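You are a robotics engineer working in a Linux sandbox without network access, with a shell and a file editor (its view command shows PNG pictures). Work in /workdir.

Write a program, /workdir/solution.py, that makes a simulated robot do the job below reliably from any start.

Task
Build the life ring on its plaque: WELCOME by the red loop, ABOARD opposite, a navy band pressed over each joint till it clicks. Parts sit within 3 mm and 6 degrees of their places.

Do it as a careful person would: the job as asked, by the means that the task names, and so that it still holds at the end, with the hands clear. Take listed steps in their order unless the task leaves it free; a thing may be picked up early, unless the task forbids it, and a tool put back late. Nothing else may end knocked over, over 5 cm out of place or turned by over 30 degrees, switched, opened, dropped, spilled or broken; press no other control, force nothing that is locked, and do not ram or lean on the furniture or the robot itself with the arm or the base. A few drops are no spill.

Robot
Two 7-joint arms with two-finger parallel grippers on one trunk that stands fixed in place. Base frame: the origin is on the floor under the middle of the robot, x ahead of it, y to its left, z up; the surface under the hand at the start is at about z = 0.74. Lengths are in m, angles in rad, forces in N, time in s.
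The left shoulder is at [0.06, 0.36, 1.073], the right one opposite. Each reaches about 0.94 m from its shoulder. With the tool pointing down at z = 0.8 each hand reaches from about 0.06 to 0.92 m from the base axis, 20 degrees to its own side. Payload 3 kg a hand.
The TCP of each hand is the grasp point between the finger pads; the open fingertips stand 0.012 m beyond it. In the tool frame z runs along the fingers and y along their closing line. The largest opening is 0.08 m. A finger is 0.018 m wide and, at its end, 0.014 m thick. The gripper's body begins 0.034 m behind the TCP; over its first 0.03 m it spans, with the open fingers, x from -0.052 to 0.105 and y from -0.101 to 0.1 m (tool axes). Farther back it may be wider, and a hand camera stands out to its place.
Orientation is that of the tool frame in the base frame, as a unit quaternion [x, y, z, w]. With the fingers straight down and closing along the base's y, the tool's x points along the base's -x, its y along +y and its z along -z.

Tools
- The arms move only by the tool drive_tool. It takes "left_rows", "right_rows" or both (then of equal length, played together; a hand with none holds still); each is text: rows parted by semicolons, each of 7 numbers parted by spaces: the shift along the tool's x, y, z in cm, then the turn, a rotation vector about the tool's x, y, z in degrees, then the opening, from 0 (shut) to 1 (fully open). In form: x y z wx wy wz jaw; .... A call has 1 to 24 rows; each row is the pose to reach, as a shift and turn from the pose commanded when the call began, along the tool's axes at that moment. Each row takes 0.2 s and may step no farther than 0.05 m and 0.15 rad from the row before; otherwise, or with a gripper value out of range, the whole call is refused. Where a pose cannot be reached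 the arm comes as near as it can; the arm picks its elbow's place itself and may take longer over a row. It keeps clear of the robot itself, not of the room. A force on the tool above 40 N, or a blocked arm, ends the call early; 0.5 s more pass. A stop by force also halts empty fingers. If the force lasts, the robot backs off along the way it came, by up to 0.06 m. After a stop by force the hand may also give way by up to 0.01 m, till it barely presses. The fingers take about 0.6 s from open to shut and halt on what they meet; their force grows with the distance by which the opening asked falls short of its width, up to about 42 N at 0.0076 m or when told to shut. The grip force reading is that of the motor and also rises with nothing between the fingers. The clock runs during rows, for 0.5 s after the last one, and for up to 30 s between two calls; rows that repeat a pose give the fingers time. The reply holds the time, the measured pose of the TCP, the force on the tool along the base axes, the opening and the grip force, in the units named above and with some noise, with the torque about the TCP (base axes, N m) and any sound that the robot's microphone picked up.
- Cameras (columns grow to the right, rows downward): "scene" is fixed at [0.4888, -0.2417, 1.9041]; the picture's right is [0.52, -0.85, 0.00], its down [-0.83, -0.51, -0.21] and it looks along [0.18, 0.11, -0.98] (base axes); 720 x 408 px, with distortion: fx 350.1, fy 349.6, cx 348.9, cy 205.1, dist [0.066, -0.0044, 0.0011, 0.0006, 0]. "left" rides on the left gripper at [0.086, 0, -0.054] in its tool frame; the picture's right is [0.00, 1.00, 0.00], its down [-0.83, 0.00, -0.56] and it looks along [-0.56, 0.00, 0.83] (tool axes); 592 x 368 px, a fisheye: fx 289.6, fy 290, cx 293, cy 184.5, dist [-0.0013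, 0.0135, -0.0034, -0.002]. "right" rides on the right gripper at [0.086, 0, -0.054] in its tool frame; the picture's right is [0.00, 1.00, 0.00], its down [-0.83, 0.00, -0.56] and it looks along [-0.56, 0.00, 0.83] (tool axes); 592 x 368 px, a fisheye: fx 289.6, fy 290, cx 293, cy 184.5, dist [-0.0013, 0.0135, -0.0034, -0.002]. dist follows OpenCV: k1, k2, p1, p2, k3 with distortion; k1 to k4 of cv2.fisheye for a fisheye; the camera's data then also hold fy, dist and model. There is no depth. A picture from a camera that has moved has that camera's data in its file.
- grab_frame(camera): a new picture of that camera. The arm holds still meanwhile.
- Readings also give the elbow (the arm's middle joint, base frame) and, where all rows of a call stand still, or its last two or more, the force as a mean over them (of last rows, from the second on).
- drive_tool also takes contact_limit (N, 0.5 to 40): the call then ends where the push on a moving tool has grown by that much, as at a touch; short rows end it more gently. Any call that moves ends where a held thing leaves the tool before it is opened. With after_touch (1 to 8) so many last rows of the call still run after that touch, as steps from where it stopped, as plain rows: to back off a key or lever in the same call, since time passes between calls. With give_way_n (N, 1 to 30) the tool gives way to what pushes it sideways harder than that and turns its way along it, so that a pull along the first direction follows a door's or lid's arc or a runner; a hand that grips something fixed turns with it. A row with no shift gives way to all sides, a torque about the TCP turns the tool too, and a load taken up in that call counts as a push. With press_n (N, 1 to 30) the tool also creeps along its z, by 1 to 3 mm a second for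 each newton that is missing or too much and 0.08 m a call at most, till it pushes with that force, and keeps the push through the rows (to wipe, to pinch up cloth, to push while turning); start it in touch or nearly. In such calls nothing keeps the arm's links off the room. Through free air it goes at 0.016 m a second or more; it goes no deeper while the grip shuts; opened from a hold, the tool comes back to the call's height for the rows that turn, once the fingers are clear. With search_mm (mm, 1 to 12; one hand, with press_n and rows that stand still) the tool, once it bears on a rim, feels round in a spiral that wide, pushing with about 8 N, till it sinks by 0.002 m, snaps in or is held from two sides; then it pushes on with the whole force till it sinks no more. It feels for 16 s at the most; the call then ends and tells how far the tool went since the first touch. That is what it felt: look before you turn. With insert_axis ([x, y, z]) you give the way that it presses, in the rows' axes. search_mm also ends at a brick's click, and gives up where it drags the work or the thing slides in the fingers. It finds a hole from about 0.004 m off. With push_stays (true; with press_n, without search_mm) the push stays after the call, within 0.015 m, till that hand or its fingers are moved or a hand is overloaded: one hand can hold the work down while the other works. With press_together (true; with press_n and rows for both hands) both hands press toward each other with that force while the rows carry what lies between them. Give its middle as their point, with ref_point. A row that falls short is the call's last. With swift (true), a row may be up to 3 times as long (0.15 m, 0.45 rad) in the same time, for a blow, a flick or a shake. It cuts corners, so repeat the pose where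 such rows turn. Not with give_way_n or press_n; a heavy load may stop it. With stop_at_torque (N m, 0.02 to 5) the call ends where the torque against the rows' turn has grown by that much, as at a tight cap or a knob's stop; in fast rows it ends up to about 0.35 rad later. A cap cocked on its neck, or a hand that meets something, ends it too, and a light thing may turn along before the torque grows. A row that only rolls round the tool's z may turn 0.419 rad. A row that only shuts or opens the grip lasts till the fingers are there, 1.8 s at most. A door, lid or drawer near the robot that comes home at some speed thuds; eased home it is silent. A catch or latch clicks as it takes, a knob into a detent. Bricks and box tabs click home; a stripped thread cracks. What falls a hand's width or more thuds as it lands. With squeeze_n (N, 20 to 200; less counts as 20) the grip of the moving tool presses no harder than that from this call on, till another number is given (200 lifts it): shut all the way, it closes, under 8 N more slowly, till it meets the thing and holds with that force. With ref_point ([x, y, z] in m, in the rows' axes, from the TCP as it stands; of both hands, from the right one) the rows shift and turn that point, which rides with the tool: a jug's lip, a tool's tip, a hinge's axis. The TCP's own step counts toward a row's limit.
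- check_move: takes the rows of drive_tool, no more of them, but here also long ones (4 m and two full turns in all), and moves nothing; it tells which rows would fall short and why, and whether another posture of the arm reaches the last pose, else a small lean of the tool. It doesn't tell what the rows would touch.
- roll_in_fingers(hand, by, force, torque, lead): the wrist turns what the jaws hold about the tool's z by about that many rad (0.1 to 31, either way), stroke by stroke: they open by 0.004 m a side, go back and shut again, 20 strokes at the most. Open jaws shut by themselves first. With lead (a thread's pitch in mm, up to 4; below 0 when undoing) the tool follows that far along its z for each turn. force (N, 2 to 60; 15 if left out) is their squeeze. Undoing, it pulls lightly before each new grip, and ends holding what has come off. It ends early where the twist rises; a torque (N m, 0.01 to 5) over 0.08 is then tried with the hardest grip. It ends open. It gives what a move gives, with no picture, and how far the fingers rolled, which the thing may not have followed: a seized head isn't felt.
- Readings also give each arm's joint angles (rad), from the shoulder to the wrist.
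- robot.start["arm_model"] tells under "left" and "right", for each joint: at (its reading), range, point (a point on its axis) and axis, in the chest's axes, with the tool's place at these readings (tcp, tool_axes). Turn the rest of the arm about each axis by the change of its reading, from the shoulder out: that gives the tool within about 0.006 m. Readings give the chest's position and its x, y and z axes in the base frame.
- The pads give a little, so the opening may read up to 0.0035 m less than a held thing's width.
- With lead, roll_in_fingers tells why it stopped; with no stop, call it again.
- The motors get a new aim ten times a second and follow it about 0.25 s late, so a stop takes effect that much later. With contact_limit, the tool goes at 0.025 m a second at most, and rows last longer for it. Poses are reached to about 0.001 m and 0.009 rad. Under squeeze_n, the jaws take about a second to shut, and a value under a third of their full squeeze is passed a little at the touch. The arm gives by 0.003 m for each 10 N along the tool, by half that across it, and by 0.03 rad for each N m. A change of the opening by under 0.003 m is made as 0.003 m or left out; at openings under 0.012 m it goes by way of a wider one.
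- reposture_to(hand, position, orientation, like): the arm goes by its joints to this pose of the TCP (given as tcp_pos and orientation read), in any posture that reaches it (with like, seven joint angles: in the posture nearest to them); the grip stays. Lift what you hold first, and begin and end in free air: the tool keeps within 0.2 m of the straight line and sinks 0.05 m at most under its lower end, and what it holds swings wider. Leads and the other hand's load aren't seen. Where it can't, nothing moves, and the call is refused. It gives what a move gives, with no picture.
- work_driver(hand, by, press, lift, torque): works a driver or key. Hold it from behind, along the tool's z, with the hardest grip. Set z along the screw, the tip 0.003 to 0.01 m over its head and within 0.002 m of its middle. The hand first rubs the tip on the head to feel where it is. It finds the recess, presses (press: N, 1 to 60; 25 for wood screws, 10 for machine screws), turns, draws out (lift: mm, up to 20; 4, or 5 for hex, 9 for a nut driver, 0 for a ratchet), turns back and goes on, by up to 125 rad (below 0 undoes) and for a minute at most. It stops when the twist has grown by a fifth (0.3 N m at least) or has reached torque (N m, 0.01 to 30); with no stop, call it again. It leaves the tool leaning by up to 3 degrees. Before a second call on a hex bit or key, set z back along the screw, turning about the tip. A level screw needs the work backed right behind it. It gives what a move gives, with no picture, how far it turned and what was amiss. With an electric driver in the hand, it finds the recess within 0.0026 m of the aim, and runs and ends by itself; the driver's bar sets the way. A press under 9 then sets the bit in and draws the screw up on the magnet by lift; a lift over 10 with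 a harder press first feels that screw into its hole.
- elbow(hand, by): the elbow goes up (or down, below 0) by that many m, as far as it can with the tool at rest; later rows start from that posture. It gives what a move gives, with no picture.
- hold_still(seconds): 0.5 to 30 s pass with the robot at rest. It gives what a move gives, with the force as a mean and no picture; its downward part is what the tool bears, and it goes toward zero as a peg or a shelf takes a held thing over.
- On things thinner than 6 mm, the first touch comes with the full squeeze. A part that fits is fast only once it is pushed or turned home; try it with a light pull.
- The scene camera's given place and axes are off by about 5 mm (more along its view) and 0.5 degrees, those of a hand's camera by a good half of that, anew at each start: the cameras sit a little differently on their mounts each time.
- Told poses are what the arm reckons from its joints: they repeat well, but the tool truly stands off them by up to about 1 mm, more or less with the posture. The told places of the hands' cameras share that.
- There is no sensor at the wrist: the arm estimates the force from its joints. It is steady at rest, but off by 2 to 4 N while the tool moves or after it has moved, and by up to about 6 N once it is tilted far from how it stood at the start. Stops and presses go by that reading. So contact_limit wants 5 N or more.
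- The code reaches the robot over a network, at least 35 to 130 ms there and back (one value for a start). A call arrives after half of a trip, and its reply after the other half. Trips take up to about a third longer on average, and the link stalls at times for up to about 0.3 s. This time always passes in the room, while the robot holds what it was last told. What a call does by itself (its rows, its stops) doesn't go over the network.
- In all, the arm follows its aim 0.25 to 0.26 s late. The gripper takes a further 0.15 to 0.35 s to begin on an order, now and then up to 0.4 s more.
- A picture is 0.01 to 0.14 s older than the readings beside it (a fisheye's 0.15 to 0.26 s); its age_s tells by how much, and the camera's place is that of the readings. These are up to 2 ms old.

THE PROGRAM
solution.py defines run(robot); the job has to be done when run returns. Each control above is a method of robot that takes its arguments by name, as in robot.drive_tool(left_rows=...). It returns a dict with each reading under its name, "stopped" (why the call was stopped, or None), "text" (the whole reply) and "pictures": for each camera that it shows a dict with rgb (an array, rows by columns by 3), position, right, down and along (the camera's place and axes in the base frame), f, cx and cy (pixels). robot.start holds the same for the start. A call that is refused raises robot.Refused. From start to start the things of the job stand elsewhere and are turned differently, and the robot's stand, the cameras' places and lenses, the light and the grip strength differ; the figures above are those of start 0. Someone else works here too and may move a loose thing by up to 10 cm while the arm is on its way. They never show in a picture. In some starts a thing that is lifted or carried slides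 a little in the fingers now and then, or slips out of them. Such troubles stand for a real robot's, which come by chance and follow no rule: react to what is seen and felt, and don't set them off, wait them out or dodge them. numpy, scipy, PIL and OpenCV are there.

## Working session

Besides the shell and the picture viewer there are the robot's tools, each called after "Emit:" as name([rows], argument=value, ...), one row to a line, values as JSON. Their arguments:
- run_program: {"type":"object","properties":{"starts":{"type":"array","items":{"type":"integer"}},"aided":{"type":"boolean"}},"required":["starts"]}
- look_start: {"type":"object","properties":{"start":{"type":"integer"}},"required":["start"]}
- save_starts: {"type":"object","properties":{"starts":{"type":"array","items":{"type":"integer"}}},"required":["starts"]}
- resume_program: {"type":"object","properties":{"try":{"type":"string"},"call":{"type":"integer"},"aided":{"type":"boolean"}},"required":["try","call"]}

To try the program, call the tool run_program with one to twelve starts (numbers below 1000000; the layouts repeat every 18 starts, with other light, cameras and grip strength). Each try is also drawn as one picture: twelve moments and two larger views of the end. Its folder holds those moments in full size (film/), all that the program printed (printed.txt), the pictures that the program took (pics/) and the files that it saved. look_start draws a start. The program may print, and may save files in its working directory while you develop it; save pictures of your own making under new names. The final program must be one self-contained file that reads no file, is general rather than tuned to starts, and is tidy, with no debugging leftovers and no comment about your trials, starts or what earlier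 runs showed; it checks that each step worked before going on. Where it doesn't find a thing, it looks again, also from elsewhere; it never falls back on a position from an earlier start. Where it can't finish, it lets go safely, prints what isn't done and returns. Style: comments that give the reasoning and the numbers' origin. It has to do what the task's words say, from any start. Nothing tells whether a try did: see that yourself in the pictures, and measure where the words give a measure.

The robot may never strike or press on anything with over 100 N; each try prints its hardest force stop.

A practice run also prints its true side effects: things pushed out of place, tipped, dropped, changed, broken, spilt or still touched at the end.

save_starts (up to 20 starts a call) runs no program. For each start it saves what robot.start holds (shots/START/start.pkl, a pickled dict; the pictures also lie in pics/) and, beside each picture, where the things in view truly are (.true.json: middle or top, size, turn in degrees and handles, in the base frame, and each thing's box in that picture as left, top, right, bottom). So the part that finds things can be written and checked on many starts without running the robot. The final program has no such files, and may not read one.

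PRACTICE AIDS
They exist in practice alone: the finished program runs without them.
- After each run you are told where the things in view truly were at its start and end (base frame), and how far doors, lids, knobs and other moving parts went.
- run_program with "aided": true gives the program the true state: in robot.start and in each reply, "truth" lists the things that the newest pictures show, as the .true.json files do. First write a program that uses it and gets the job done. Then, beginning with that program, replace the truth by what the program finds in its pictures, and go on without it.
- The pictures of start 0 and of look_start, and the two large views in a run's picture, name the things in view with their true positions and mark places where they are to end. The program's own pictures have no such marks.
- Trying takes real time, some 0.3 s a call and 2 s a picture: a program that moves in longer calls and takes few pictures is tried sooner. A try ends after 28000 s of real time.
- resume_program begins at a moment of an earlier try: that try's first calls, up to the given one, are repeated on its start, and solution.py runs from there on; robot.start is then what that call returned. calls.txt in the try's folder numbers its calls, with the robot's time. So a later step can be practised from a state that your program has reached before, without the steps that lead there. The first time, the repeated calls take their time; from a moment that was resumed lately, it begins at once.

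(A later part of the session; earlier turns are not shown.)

View /workdir/tmp/m0.png

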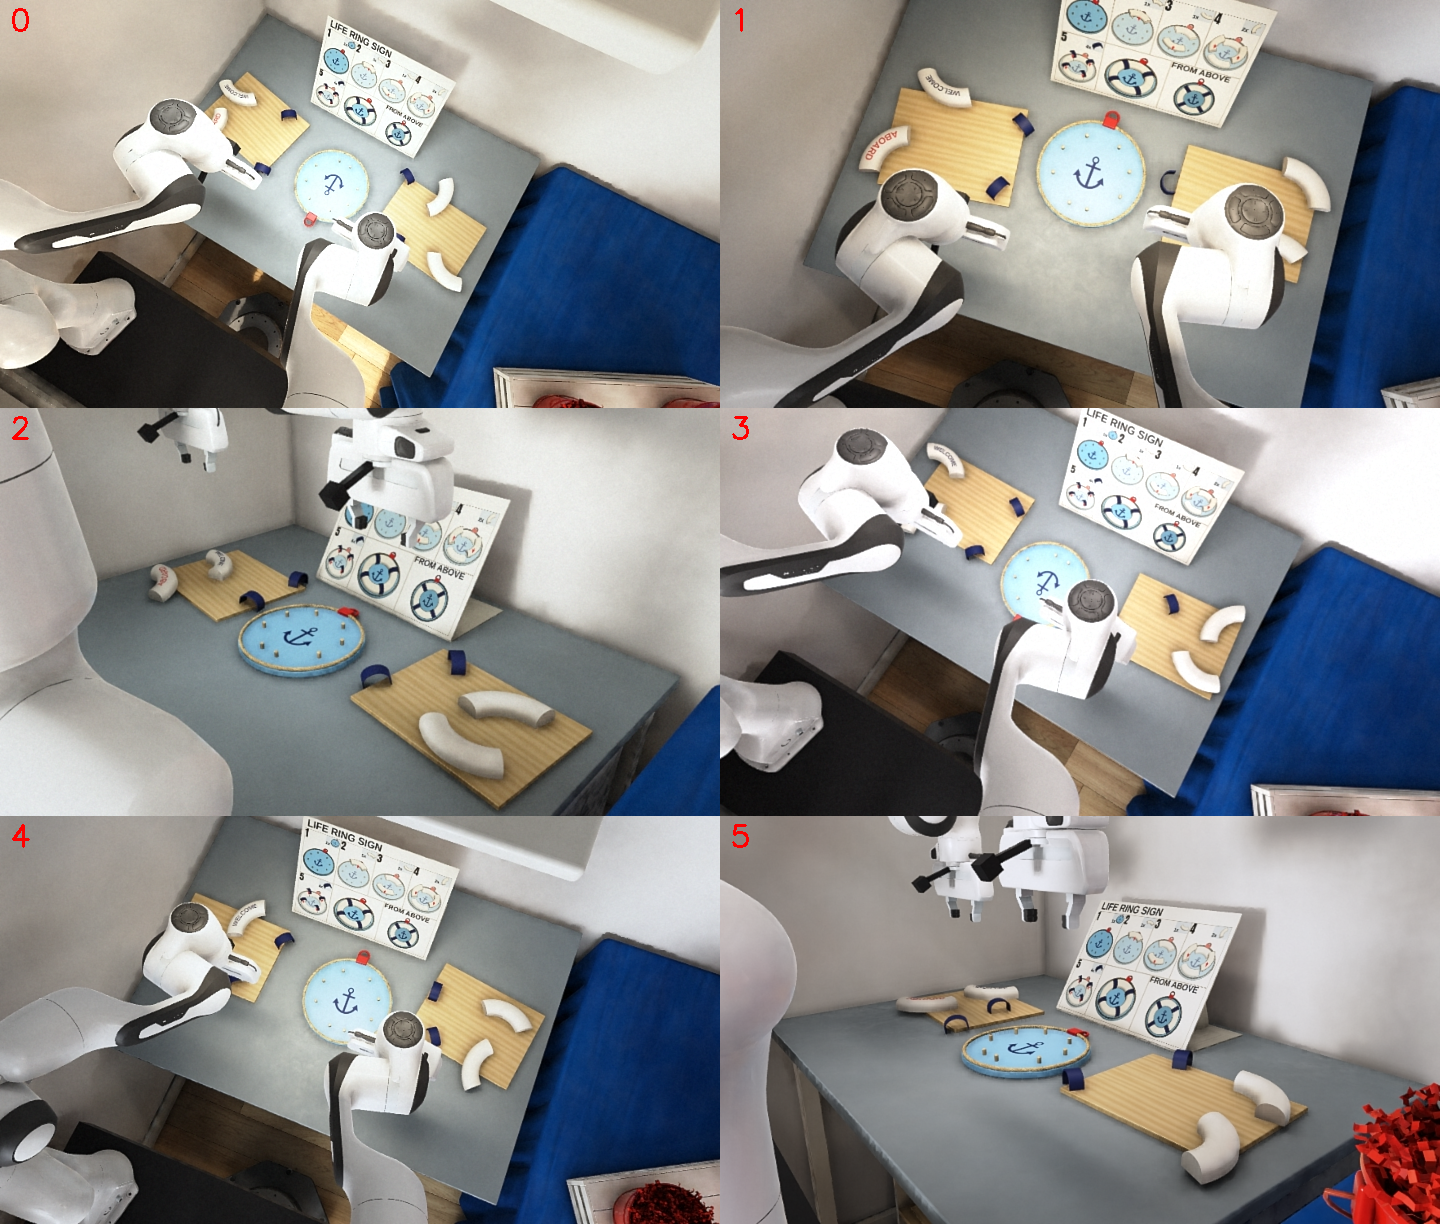

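View /workdir/tmp/m1.png

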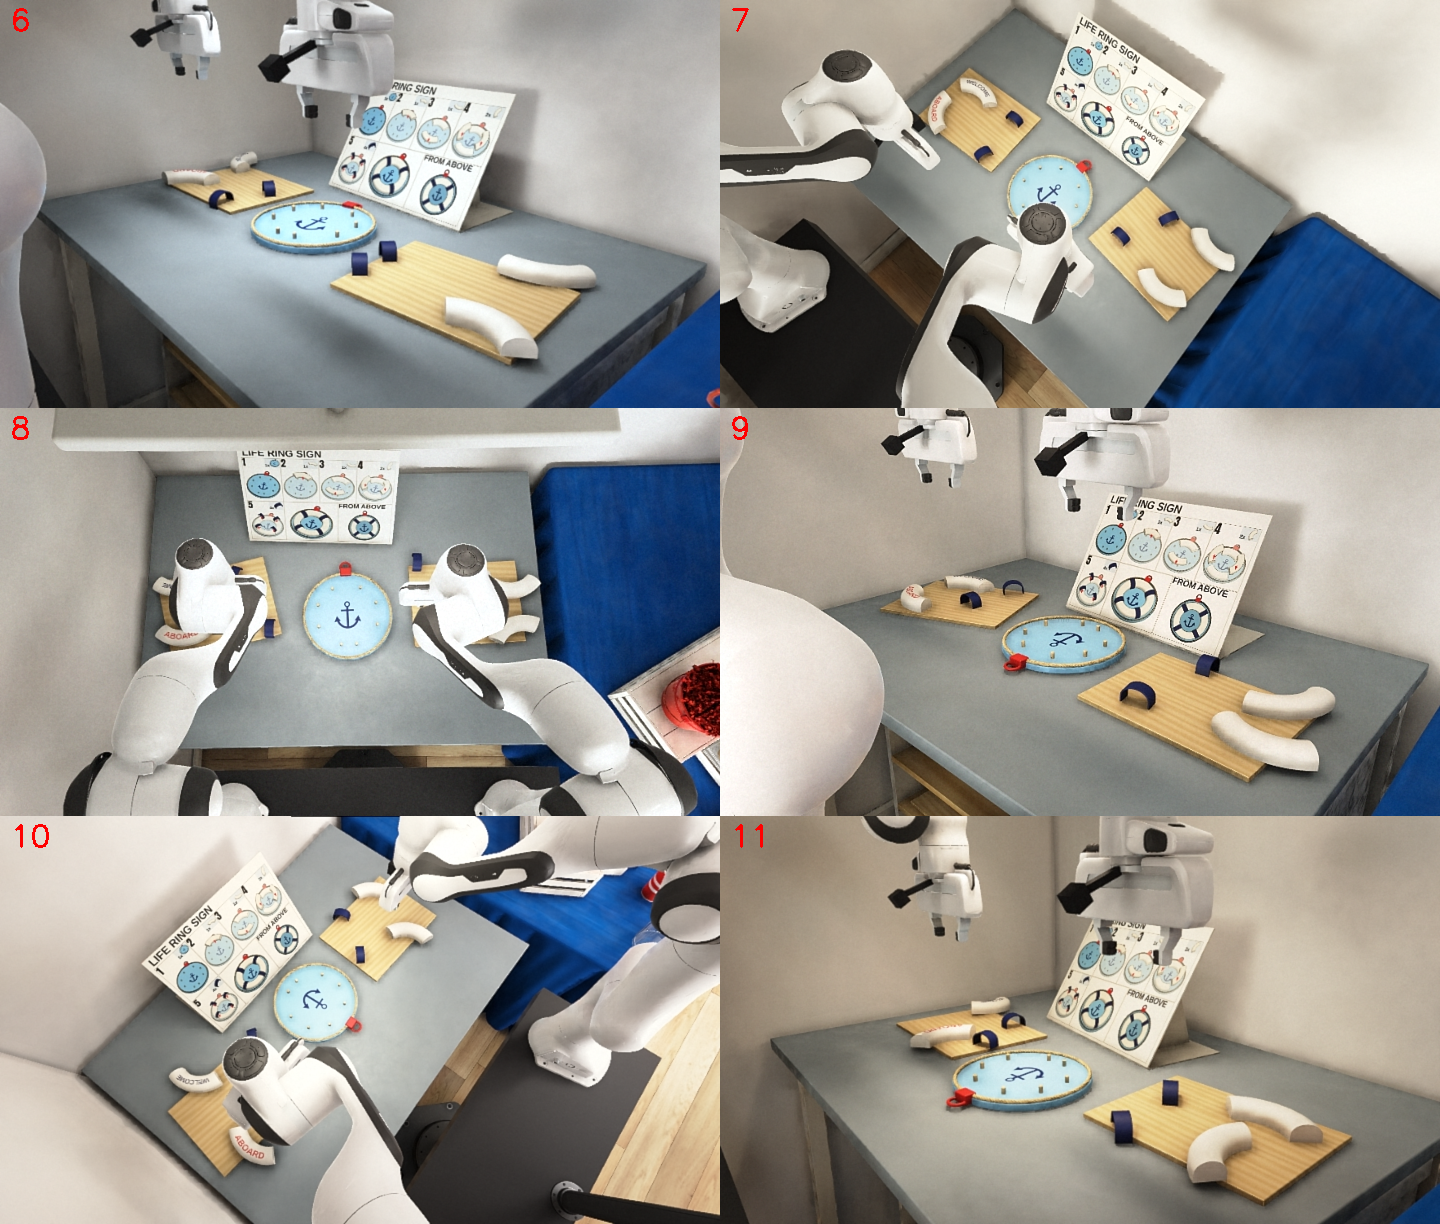

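View /workdir/tmp/m2.png

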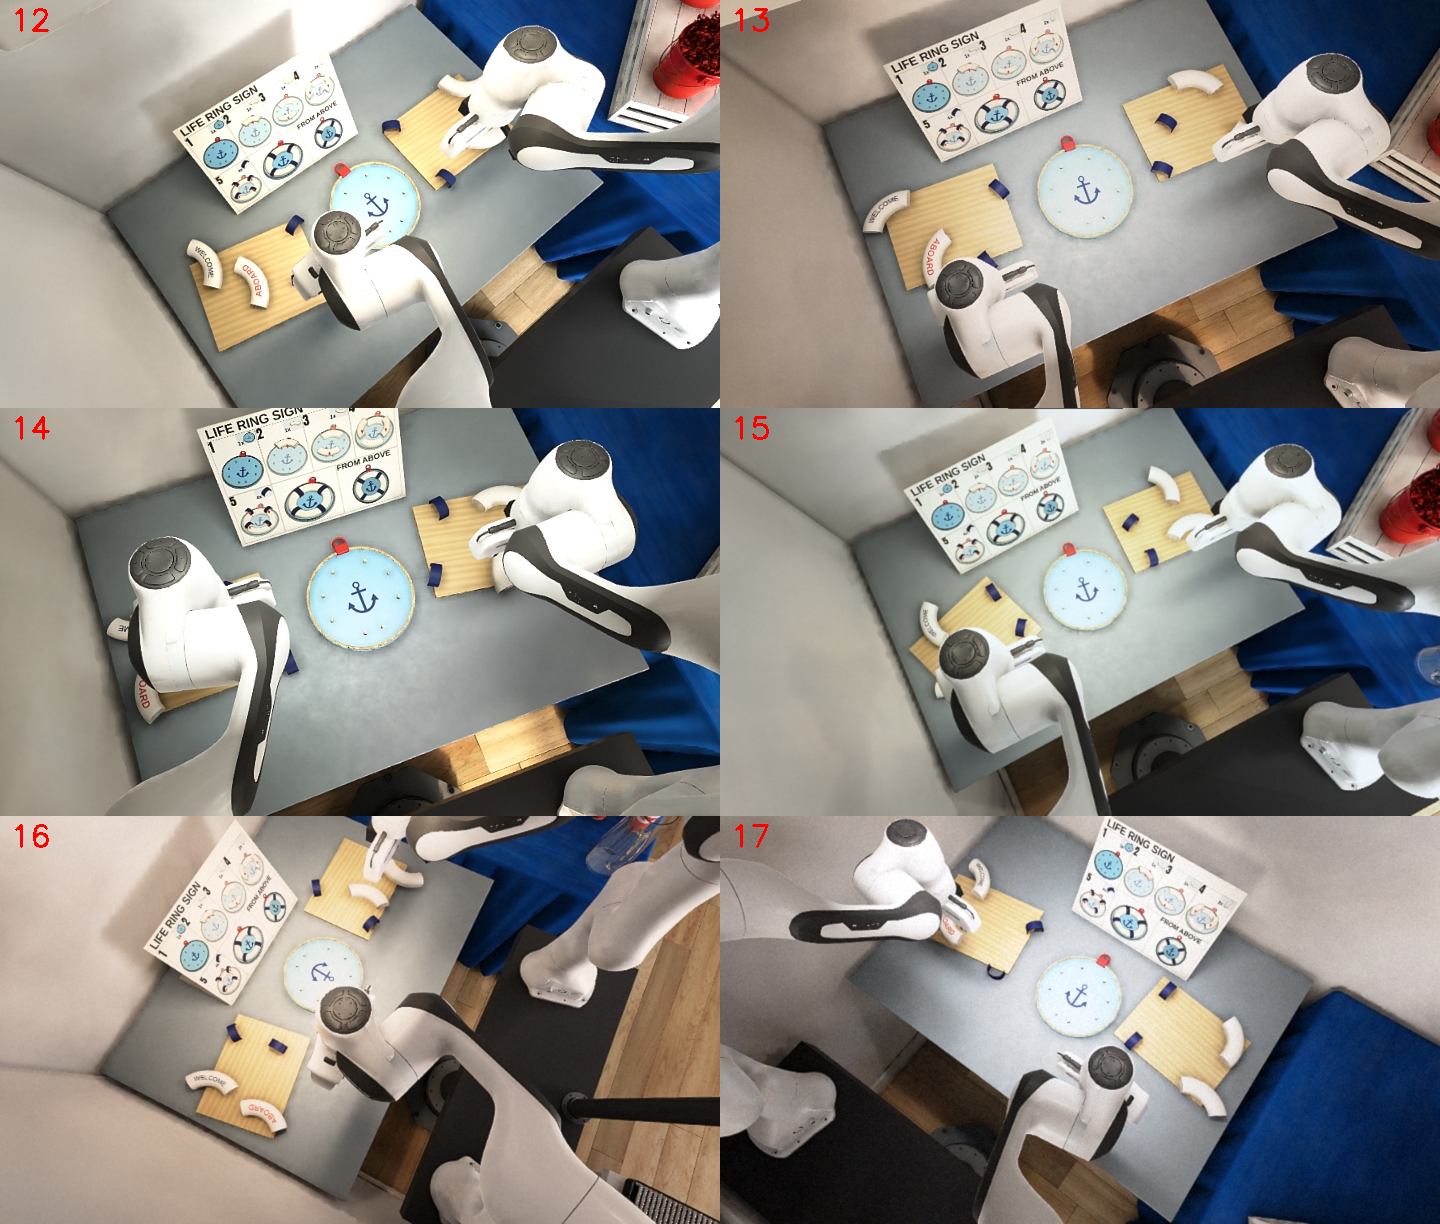

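```bash
cd /workdir; mkdir -p dev; cat > dev/base0.py <<'E'
import numpy as np, cv2, pickle, time
from scipy.spatial.transform import Rotation as Rot

def pose(R, p):
    T = np.eye(4); T[:3,:3] = R; T[:3,3] = p; return T
def rotv(v): return Rot.from_rotvec(v).as_matrix()
DOWN = np.diag([-1.,1.,-1.])
def down(yaw=0., pitch=0.):
    return rotv([0,0,yaw]) @ rotv([0,-pitch,0]) @ DOWN
class Bot:
    def __init__(s, robot):
        s.r = robot; s.last = robot.start; s.n = 0; s.truth = robot.start.get('truth')
    def T(s, h):
        return pose(Rot.from_quat(s.last[h+'_orientation']).as_matrix(), s.last[h+'_tcp_pos'])
    def note(s, rep):
        s.last = {**s.last, **rep}
        return rep
    def move(s, h, T, jaw=1., step=0.03, turn=0.14, **kw):
        while True:
            T0 = s.T(h); D = np.linalg.inv(T0) @ T
            w = Rot.from_matrix(D[:3,:3]).as_rotvec(); d = D[:3,3]
            n = int(max(np.linalg.norm(d)/step, np.linalg.norm(w)/turn)) + 1
            rows = ';'.join(' '.join('%.4f'%x for x in [*(d*100*i/n), *np.degrees(w*i/n), jaw]) for i in range(1, min(n,24)+1))
            t=time.time()
            rep = s.note(s.r.drive_tool(**{h+'_rows': rows}, **kw))
            E = np.linalg.inv(s.T(h)) @ T
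            print('move', h, n, 'err mm', np.round((s.T(h)[:3,3]-T[:3,3])*1000,1), 'deg', np.round(np.degrees(Rot.from_matrix(E[:3,:3]).as_rotvec()),2), rep['stopped'], list(rep.get('pictures',{})), 'F', rep[h+'_contact_force'], 'w', rep[h+'_width'], 't', rep['clock'], round(time.time()-t,1))
            if n <= 24 or rep['stopped']: return rep
    def pic(s, cam, name=''):
        rep = s.r.grab_frame(camera=cam)
        s.n += 1
        pickle.dump({**s.last, **rep}, open('p%03d_%s_%s.pkl'%(s.n,cam,name),'wb'))
        return rep
E
cat > dev/ex1.py <<'E'
def run(robot):
    b = Bot(robot)
    print(robot.start['truth'])
    print([x for x in dir(robot) if not x.startswith('_')])
    rep = b.move('left', pose(down(), [0.55,0.36,1.0]))
    print(rep['text']); print(rep.keys())
    b.move('right', pose(down(0,0.5), [0.80,-0.12,1.0]))
    rep = b.pic('right','leaf'); print(rep['text'], rep.keys())
    b.move('right', pose(down(0,0.5), [0.88,-0.10,1.0])); b.pic('right','leaf')
    b.move('right', pose(down(0.3,0.6), [0.86,0.02,1.0])); b.pic('right','leaf')
    b.move('right', pose(down(0.3,0.6), [0.85,0.04,0.92])); b.pic('right','leaf')
    b.move('right', pose(down(0,0), [0.66,-0.033,0.90])); b.pic('right','plaque')
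    b.move('right', pose(down(0,-0.4), [0.72,-0.033,0.88])); b.pic('right','plaque')
    b.move('right', pose(down(0,0), [0.68,-0.033,0.82])); b.pic('right','plaque')
    b.move('right', pose(down(0,0), [0.63,-0.033,0.80])); b.pic('right','plaque')
    b.move('right', pose(down(0.8,0), [0.64,-0.10,0.80])); b.pic('right','plaque')
    b.move('right', pose(down(1.57,0), [0.71,-0.12,0.80])); b.pic('right','plaque')
    b.move('right', pose(down(1.57,0), [0.71,-0.08,0.88])); b.pic('right','plaque')
    for yaw in (0.8, 0., -0.77):
        b.move('right', pose(down(yaw,0), [0.683,-0.309,0.81])); b.pic('right','band')
    b.move('right', pose(down(-0.77,0), [0.666,-0.487,0.85])); b.pic('right','q')
    for yaw in (-1.95,-0.38, 1.19):
        b.move('right', pose(down(yaw,0), [0.666,-0.487,0.81])); b.pic('right','q')
    b.pic('scene')
E
cat dev/base0.py dev/ex1.py > solution.py
```

```text
(no output)
```

Emit:
run_program(starts=[0], aided=true)

```text
start 0: the program ran to its end; ended at 39 s after 38 calls; force stops 0; side effects: none; picture: runs/002_start0/film.png
truly, at the start (base frame, m): round plaque middle [0.711, -0.033, 0.753], turned 90.0 degrees; welcome ring quarter middle [0.843, 0.424, 0.763], turned 93.0 degrees; aboard ring quarter middle [0.698, 0.431, 0.763], turned 174.0 degrees; plain ring quarter middle [0.878, -0.369, 0.763], turned 179.0 degrees; plain ring quarter middle [0.666, -0.487, 0.763], turned 68.0 degrees; navy band middle [0.865, 0.227, 0.765], turned 83.0 degrees; navy band middle [0.656, 0.199, 0.761], turned -126.0 degrees; navy band middle [0.887, -0.236, 0.761], turned -168.0 degrees; navy band middle [0.683, -0.309, 0.765], turned 46.0 degrees; life ring parts board middle [0.759, -0.383, 0.744], turned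 -94.0 degrees; life ring parts board middle [0.791, 0.322, 0.744], turned -101.0 degrees
truly, at the end (base frame, m): round plaque middle [0.711, -0.033, 0.753], turned 90.0 degrees; welcome ring quarter middle [0.843, 0.424, 0.763], turned 93.0 degrees; aboard ring quarter middle [0.698, 0.431, 0.763], turned 174.0 degrees; plain ring quarter middle [0.878, -0.369, 0.763], turned 179.0 degrees; plain ring quarter middle [0.666, -0.487, 0.763], turned 68.0 degrees; navy band middle [0.865, 0.227, 0.765], turned 83.0 degrees; navy band middle [0.656, 0.199, 0.761], turned -126.0 degrees; navy band middle [0.887, -0.236, 0.761], turned -168.0 degrees; navy band middle [0.683, -0.309, 0.765], turned 46.0 degrees; life ring parts board middle [0.759, -0.383, 0.744], turned -94.0 degrees; life ring parts board middle [0.791, 0.322, 0.744], turned -101.0 degrees; left small pail handle middle [0.497, -0.858, 0.929], turned to -0.0 degrees (shut 0.0, open 266.0); shredded paper tuft middle [0.478, -0.816, 0.983], turned -60.0 degrees
truly, parts that move: left small pail handle turns from 0 (shut) to 266 (open) degrees: -0 at the start, -0 to -0 on the way, -0 at the end
n: [0.0001, -0.0002, 1.0731]
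chest axes: [[1.0, 0.0001, 0.0001], [-0.0001, 1.0, 0.0002], [-0.0001, -0.0002, 1.0]]
dict_keys(['stopped', 'text', 'clock', 'left_tcp_pos', 'left_orientation', 'left_contact_force', 'left_torque', 'left_width', 'left_grasp_force', 'left_joint angles', 'left_elbow', 'right_tcp_pos', 'right_orientation', 'right_contact_force', 'right_torque', 'right_width', 'right_grasp_force', 'right_joint angles', 'right_elbow', "left joints allow a turn about the tool's z of", 'chest position', 'chest axes', 'truth', 'pictures'])
move right 9 err mm [ 0.1 -0.2  0.2] deg [-0.17 -0.41 -0.19] None [] F [-2.5, 2.0, 0.7] w 0.08 t 4.6 2.1
taken dict_keys(['stopped', 'text', 'taken', 'truth', 'pictures'])
move right 3 err mm [-0.3  1.2  0.3] deg [0.17 0.31 0.19] None [] F [0.8, 1.4, 0.2] w 0.08 t 6.0 1.2
move right 5 err mm [ 0.5 -1.5  0.3] deg [-0.32  0.19 -0.1 ] None [] F [1.3, 0.1, 1.1] w 0.08 t 7.7 1.4
move right 3 err mm [-0.3  0.8  0.6] deg [0.05 0.09 0.26] None [] F [1.7, 1.7, 0.2] w 0.08 t 9.0 1.0
move right 7 err mm [-1.   0.8 -0.1] deg [0.46 0.11 0.  ] None [] F [0.6, 0.5, -1.7] w 0.08 t 11.1 1.6
move right 3 err mm [-4.2 -0.3  1.2] deg [-0.09  1.6  -0.14] None [] F [-0.6, 0.4, 1.1] w 0.08 t 12.8 1.4
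move right 3 err mm [-0.7 -0.3 -0.2] deg [-0.23 -0.11  0.  ] None [] F [-0.3, 0.5, 0.3] w 0.08 t 14.6 1.3
move right 2 err mm [0.3 0.2 0.2] deg [ 0.11 -0.11  0.  ] None [] F [0.5, 0.4, 0.3] w 0.08 t 15.8 1.0
move right 6 err mm [0.  0.4 0.7] deg [-0.19  0.17  0.32] None [] F [-0.5, 1.3, -0.1] w 0.08 t 17.7 1.6
move right 6 err mm [ 0.1 -0.7 -0.8] deg [ 0.16 -0.    0.21] None [] F [1.2, 2.6, -0.5] w 0.08 t 19.6 1.4
move right 4 err mm [ 0.4 -0.3  0.3] deg [-0.   -0.16 -0.12] None [] F [-0.2, -0.2, 0.6] w 0.08 t 21.1 1.2
move right 9 err mm [-1.4  0.6 -1.2] deg [ 0.32  0.13 -0.3 ] None [] F [0.0, 0.9, 1.5] w 0.08 t 23.7 2.2
move right 6 err mm [0.6 0.1 0.1] deg [ 0.11  0.23 -0.11] None [] F [0.8, 2.1, 0.1] w 0.08 t 25.6 1.5
move right 6 err mm [-0.2  0.5  0.1] deg [-0.13  0.3   0.07] None [] F [2.0, 0.2, 0.0] w 0.08 t 27.5 1.6
move right 7 err mm [-0.4 -0.9 -0.2] deg [ 0.17 -0.19 -0.04] None [] F [0.0, 0.5, -2.0] w 0.08 t 29.7 1.7
move right 9 err mm [-0.1  0.2 -0.1] deg [-0.16  0.03 -0.29] None [] F [-0.6, -0.1, -1.4] w 0.08 t 32.2 2.4
move right 12 err mm [ 0.3 -0.3 -0.1] deg [-0.23  0.04  0.57] None [] F [1.3, 1.1, 1.0] w 0.08 t 35.3 2.5
move right 12 err mm [-0.5  0.3 -0.3] deg [ 0.06 -0.09 -0.2 ] None [] F [-0.2, 1.1, 1.0] w 0.08 t 38.4 2.4
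```

```bash
cd /workdir/runs/002_start0; ls . pics | tr '\n' ' '; head -c 5200 printed.txt | tail -c 3200; cat > /workdir/tmp/grid.py <<'E'
import sys,cv2,numpy as np,pickle,os
out=sys.argv[1]; cols=int(sys.argv[2]); sc=float(sys.argv[3]); ims=[]
for f in sys.argv[4:]:
    if f.endswith('.pkl'):
        im=list(pickle.load(open(f,'rb'))['pictures'].values())[0]['rgb'][::-1,::-1,::-1].copy()
    else: im=cv2.imread(f)
    im=cv2.resize(im,(int(592*sc),int(368*sc)),interpolation=cv2.INTER_CUBIC if sc>1 else cv2.INTER_AREA)
    cv2.putText(im,os.path.basename(f)[:14],(5,15),0,0.5,(0,0,255),1); ims.append(im)
while len(ims)%cols: ims.append(ims[0]*0)
cv2.imwrite(out,np.vstack([np.hstack(ims[i:i+cols]) for i in range(0,len(ims),cols)]))
E
python3 /workdir/tmp/grid.py /workdir/tmp/a.png 2 1.4 p00[1-4]*.pkl;python3 /workdir/tmp/grid.py /workdir/tmp/b.png 2 1.4 p00[5-9]*.pkl p010*; python3 /workdir/tmp/grid.py /workdir/tmp/c.png 2 1.4 p01[2-4]*.pkl p01[678]*
```

```text
.: calls.txt film film.png p001_right_leaf.pkl p002_right_leaf.pkl p003_right_leaf.pkl p004_right_leaf.pkl p005_right_plaque.pkl p006_right_plaque.pkl p007_right_plaque.pkl p008_right_plaque.pkl p009_right_plaque.pkl p010_right_plaque.pkl p011_right_plaque.pkl p012_right_band.pkl p013_right_band.pkl p014_right_band.pkl p015_right_q.pkl p016_right_q.pkl p017_right_q.pkl p018_right_q.pkl p019_scene_.pkl pics printed.txt solution.py  pics: 000_left.json 000_left.png 000_right.json 000_right.png 000_scene.json 000_scene.png 003_right.json 003_right.png 006_right.json 006_right.png 008_right.json 008_right.png 010_right.json 010_right.png 013_right.json 013_right.png 015_right.json 015_right.png 017_right.json 017_right.png 019_right.json 019_right.png 022_right.json 022_right.png 024_right.json 024_right.png 026_right.json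 026_right.png 029_right.json 029_right.png 031_right.json 031_right.png 033_right.json 033_right.png 036_right.json 036_right.png 038_right.json 038_right.png 041_right.json 041_right.png 043_right.json 043_right.png 044_scene.json 044_scene.png .08 t 2.2 2.0
clock: 2.2
left_tcp_pos: [0.55, 0.3598, 1.0002]
left_orientation: [0.001, 1.0, -0.001, 0.0]
left_contact_force: [0.0, -0.4, 1.5]
left_torque: [0.12, -0.14, -0.02]
left_width: 0.08
left_grasp_force: 0.1
left_joint angles: [0.122, -0.08, -0.122, 2.361, -0.01, 0.86, 0.007]
left_elbow: [0.1171, 0.363, 1.395]
right_tcp_pos: [0.588, -0.2426, 0.9815]
right_orientation: [0.0, 1.0, 0.0, 0.0]
right_contact_force: [0.9, -0.8, -0.7]
right_torque: [0.15, 0.0, -0.07]
right_width: 0.08
right_grasp_force: 0.0
right_joint angles: [0.126, 0.089, 0.094, 2.204, -0.012, 0.848, 0.229]
right_elbow: [0.1681, -0.3379, 1.3801]
left joints allow a turn about the tool's z of: [3.665, -2.094]
chest position: [0.0001, -0.0002, 1.0731]
chest axes: [[1.0, 0.0001, 0.0001], [-0.0001, 1.0, 0.0002], [-0.0001, -0.0002, 1.0]]
dict_keys(['stopped', 'text', 'clock', 'left_tcp_pos', 'left_orientation', 'left_contact_force', 'left_torque', 'left_width', 'left_grasp_force', 'left_joint angles', 'left_elbow', 'right_tcp_pos', 'right_orientation', 'right_contact_force', 'right_torque', 'right_width', 'right_grasp_force', 'right_joint angles', 'right_elbow', "left joints allow a turn about the tool's z of", 'chest position', 'chest axes', 'truth', 'pictures'])
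move right 9 err mm [ 0.1 -0.2  0.2] deg [-0.17 -0.41 -0.19] None [] F [-2.5, 2.0, 0.7] w 0.08 t 4.6 2.1
taken dict_keys(['stopped', 'text', 'taken', 'truth', 'pictures'])
move right 3 err mm [-0.3  1.2  0.3] deg [0.17 0.31 0.19] None [] F [0.8, 1.4, 0.2] w 0.08 t 6.0 1.2
move right 5 err mm [ 0.5 -1.5  0.3] deg [-0.32  0.19 -0.1 ] None [] F [1.3, 0.1, 1.1] w 0.08 t 7.7 1.4
move right 3 err mm [-0.3  0.8  0.6] deg [0.05 0.09 0.26] None [] F [1.7, 1.7, 0.2] w 0.08 t 9.0 1.0
move right 7 err mm [-1.   0.8 -0.1] deg [0.46 0.11 0.  ] None [] F [0.6, 0.5, -1.7] w 0.08 t 11.1 1.6
move right 3 err mm [-4.2 -0.3  1.2] deg [-0.09  1.6  -0.14] None [] F [-0.6, 0.4, 1.1] w 0.08 t 12.8 1.4
move right 3 err mm [-0.7 -0.3 -0.2] deg [-0.23 -0.11  0.  ] None [] F [-0.3, 0.5, 0.3] w 0.08 t 14.6 1.3
move right 2 err mm [0.3 0.2 0.2] deg [ 0.11 -0.11  0.  ] None [] F [0.5, 0.4, 0.3] w 0.08 t 15.8 1.0
move right 6 err mm [0.  0.4 0.7] deg [-0.19  0.17  0.32] None [] F [-0.5, 1.3, -0.1] w 0.08 t 17.7 1.6
move right 6 err mm [ 0.1 -0.7 -0.8] deg [ 0.16 -0.    0.21] None [] F [1.2, 2.6, -0.5] w 0.08 t 19.6 1.4
move right 4 err mm [ 0.4 -0.3  0.3] deg [-0.   -0.16 -0.12] None [] F [-0.2, -0.2, 0.6] w 0.08 t 21.1 1.2
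move right 9 err mm [-1.4  0.6 -1.2] deg [ 0.32  0.13 -0.3 ] None [] F [0.0, 0.9, 1.5] w 0.08 t 23.7 2.2
move right 6 err mm [0.6 0.1 0.1] deg [ 0.11  0.23 -0.11] None [] F [0.8, 2.1, 0.1] w 0.08 t 25.6 1.5
move right 6 err mm [-0.2  0.5  0.1] deg [-0.13  0.3   0.07] None [] F [2.0, 0.2, 0.0] w 0.08 t 27.5 1.6
move right 7 err mm [-0.4 -0.9 -0.2] deg [ 0.17 -0.19 -0.04] None [] F [0.0, 0.5, -2.0] w 0.08 t 29.7 1.7
move right 9 err mm [-0.1  0.2 -0.1] deg [-0.16  0.03 -0.29] None [] F [-0.6, -0.1, -1.4] w 0.08 t 32.2 2.4
move right 12 err mm [ 0.3 -0.3 -0.1] deg [-0.23  0.04  0.57] None [] F [1.3, 1.1, 1.0] w 0.08 t 35.3 2.5
move right 12 err mm [-0.5  0.3 -0.3] deg [ 0.06 -0.09 -0.2 ] None [] F [-0.2, 1.1, 1.0] w 0.08 t 38.4 2.4
```

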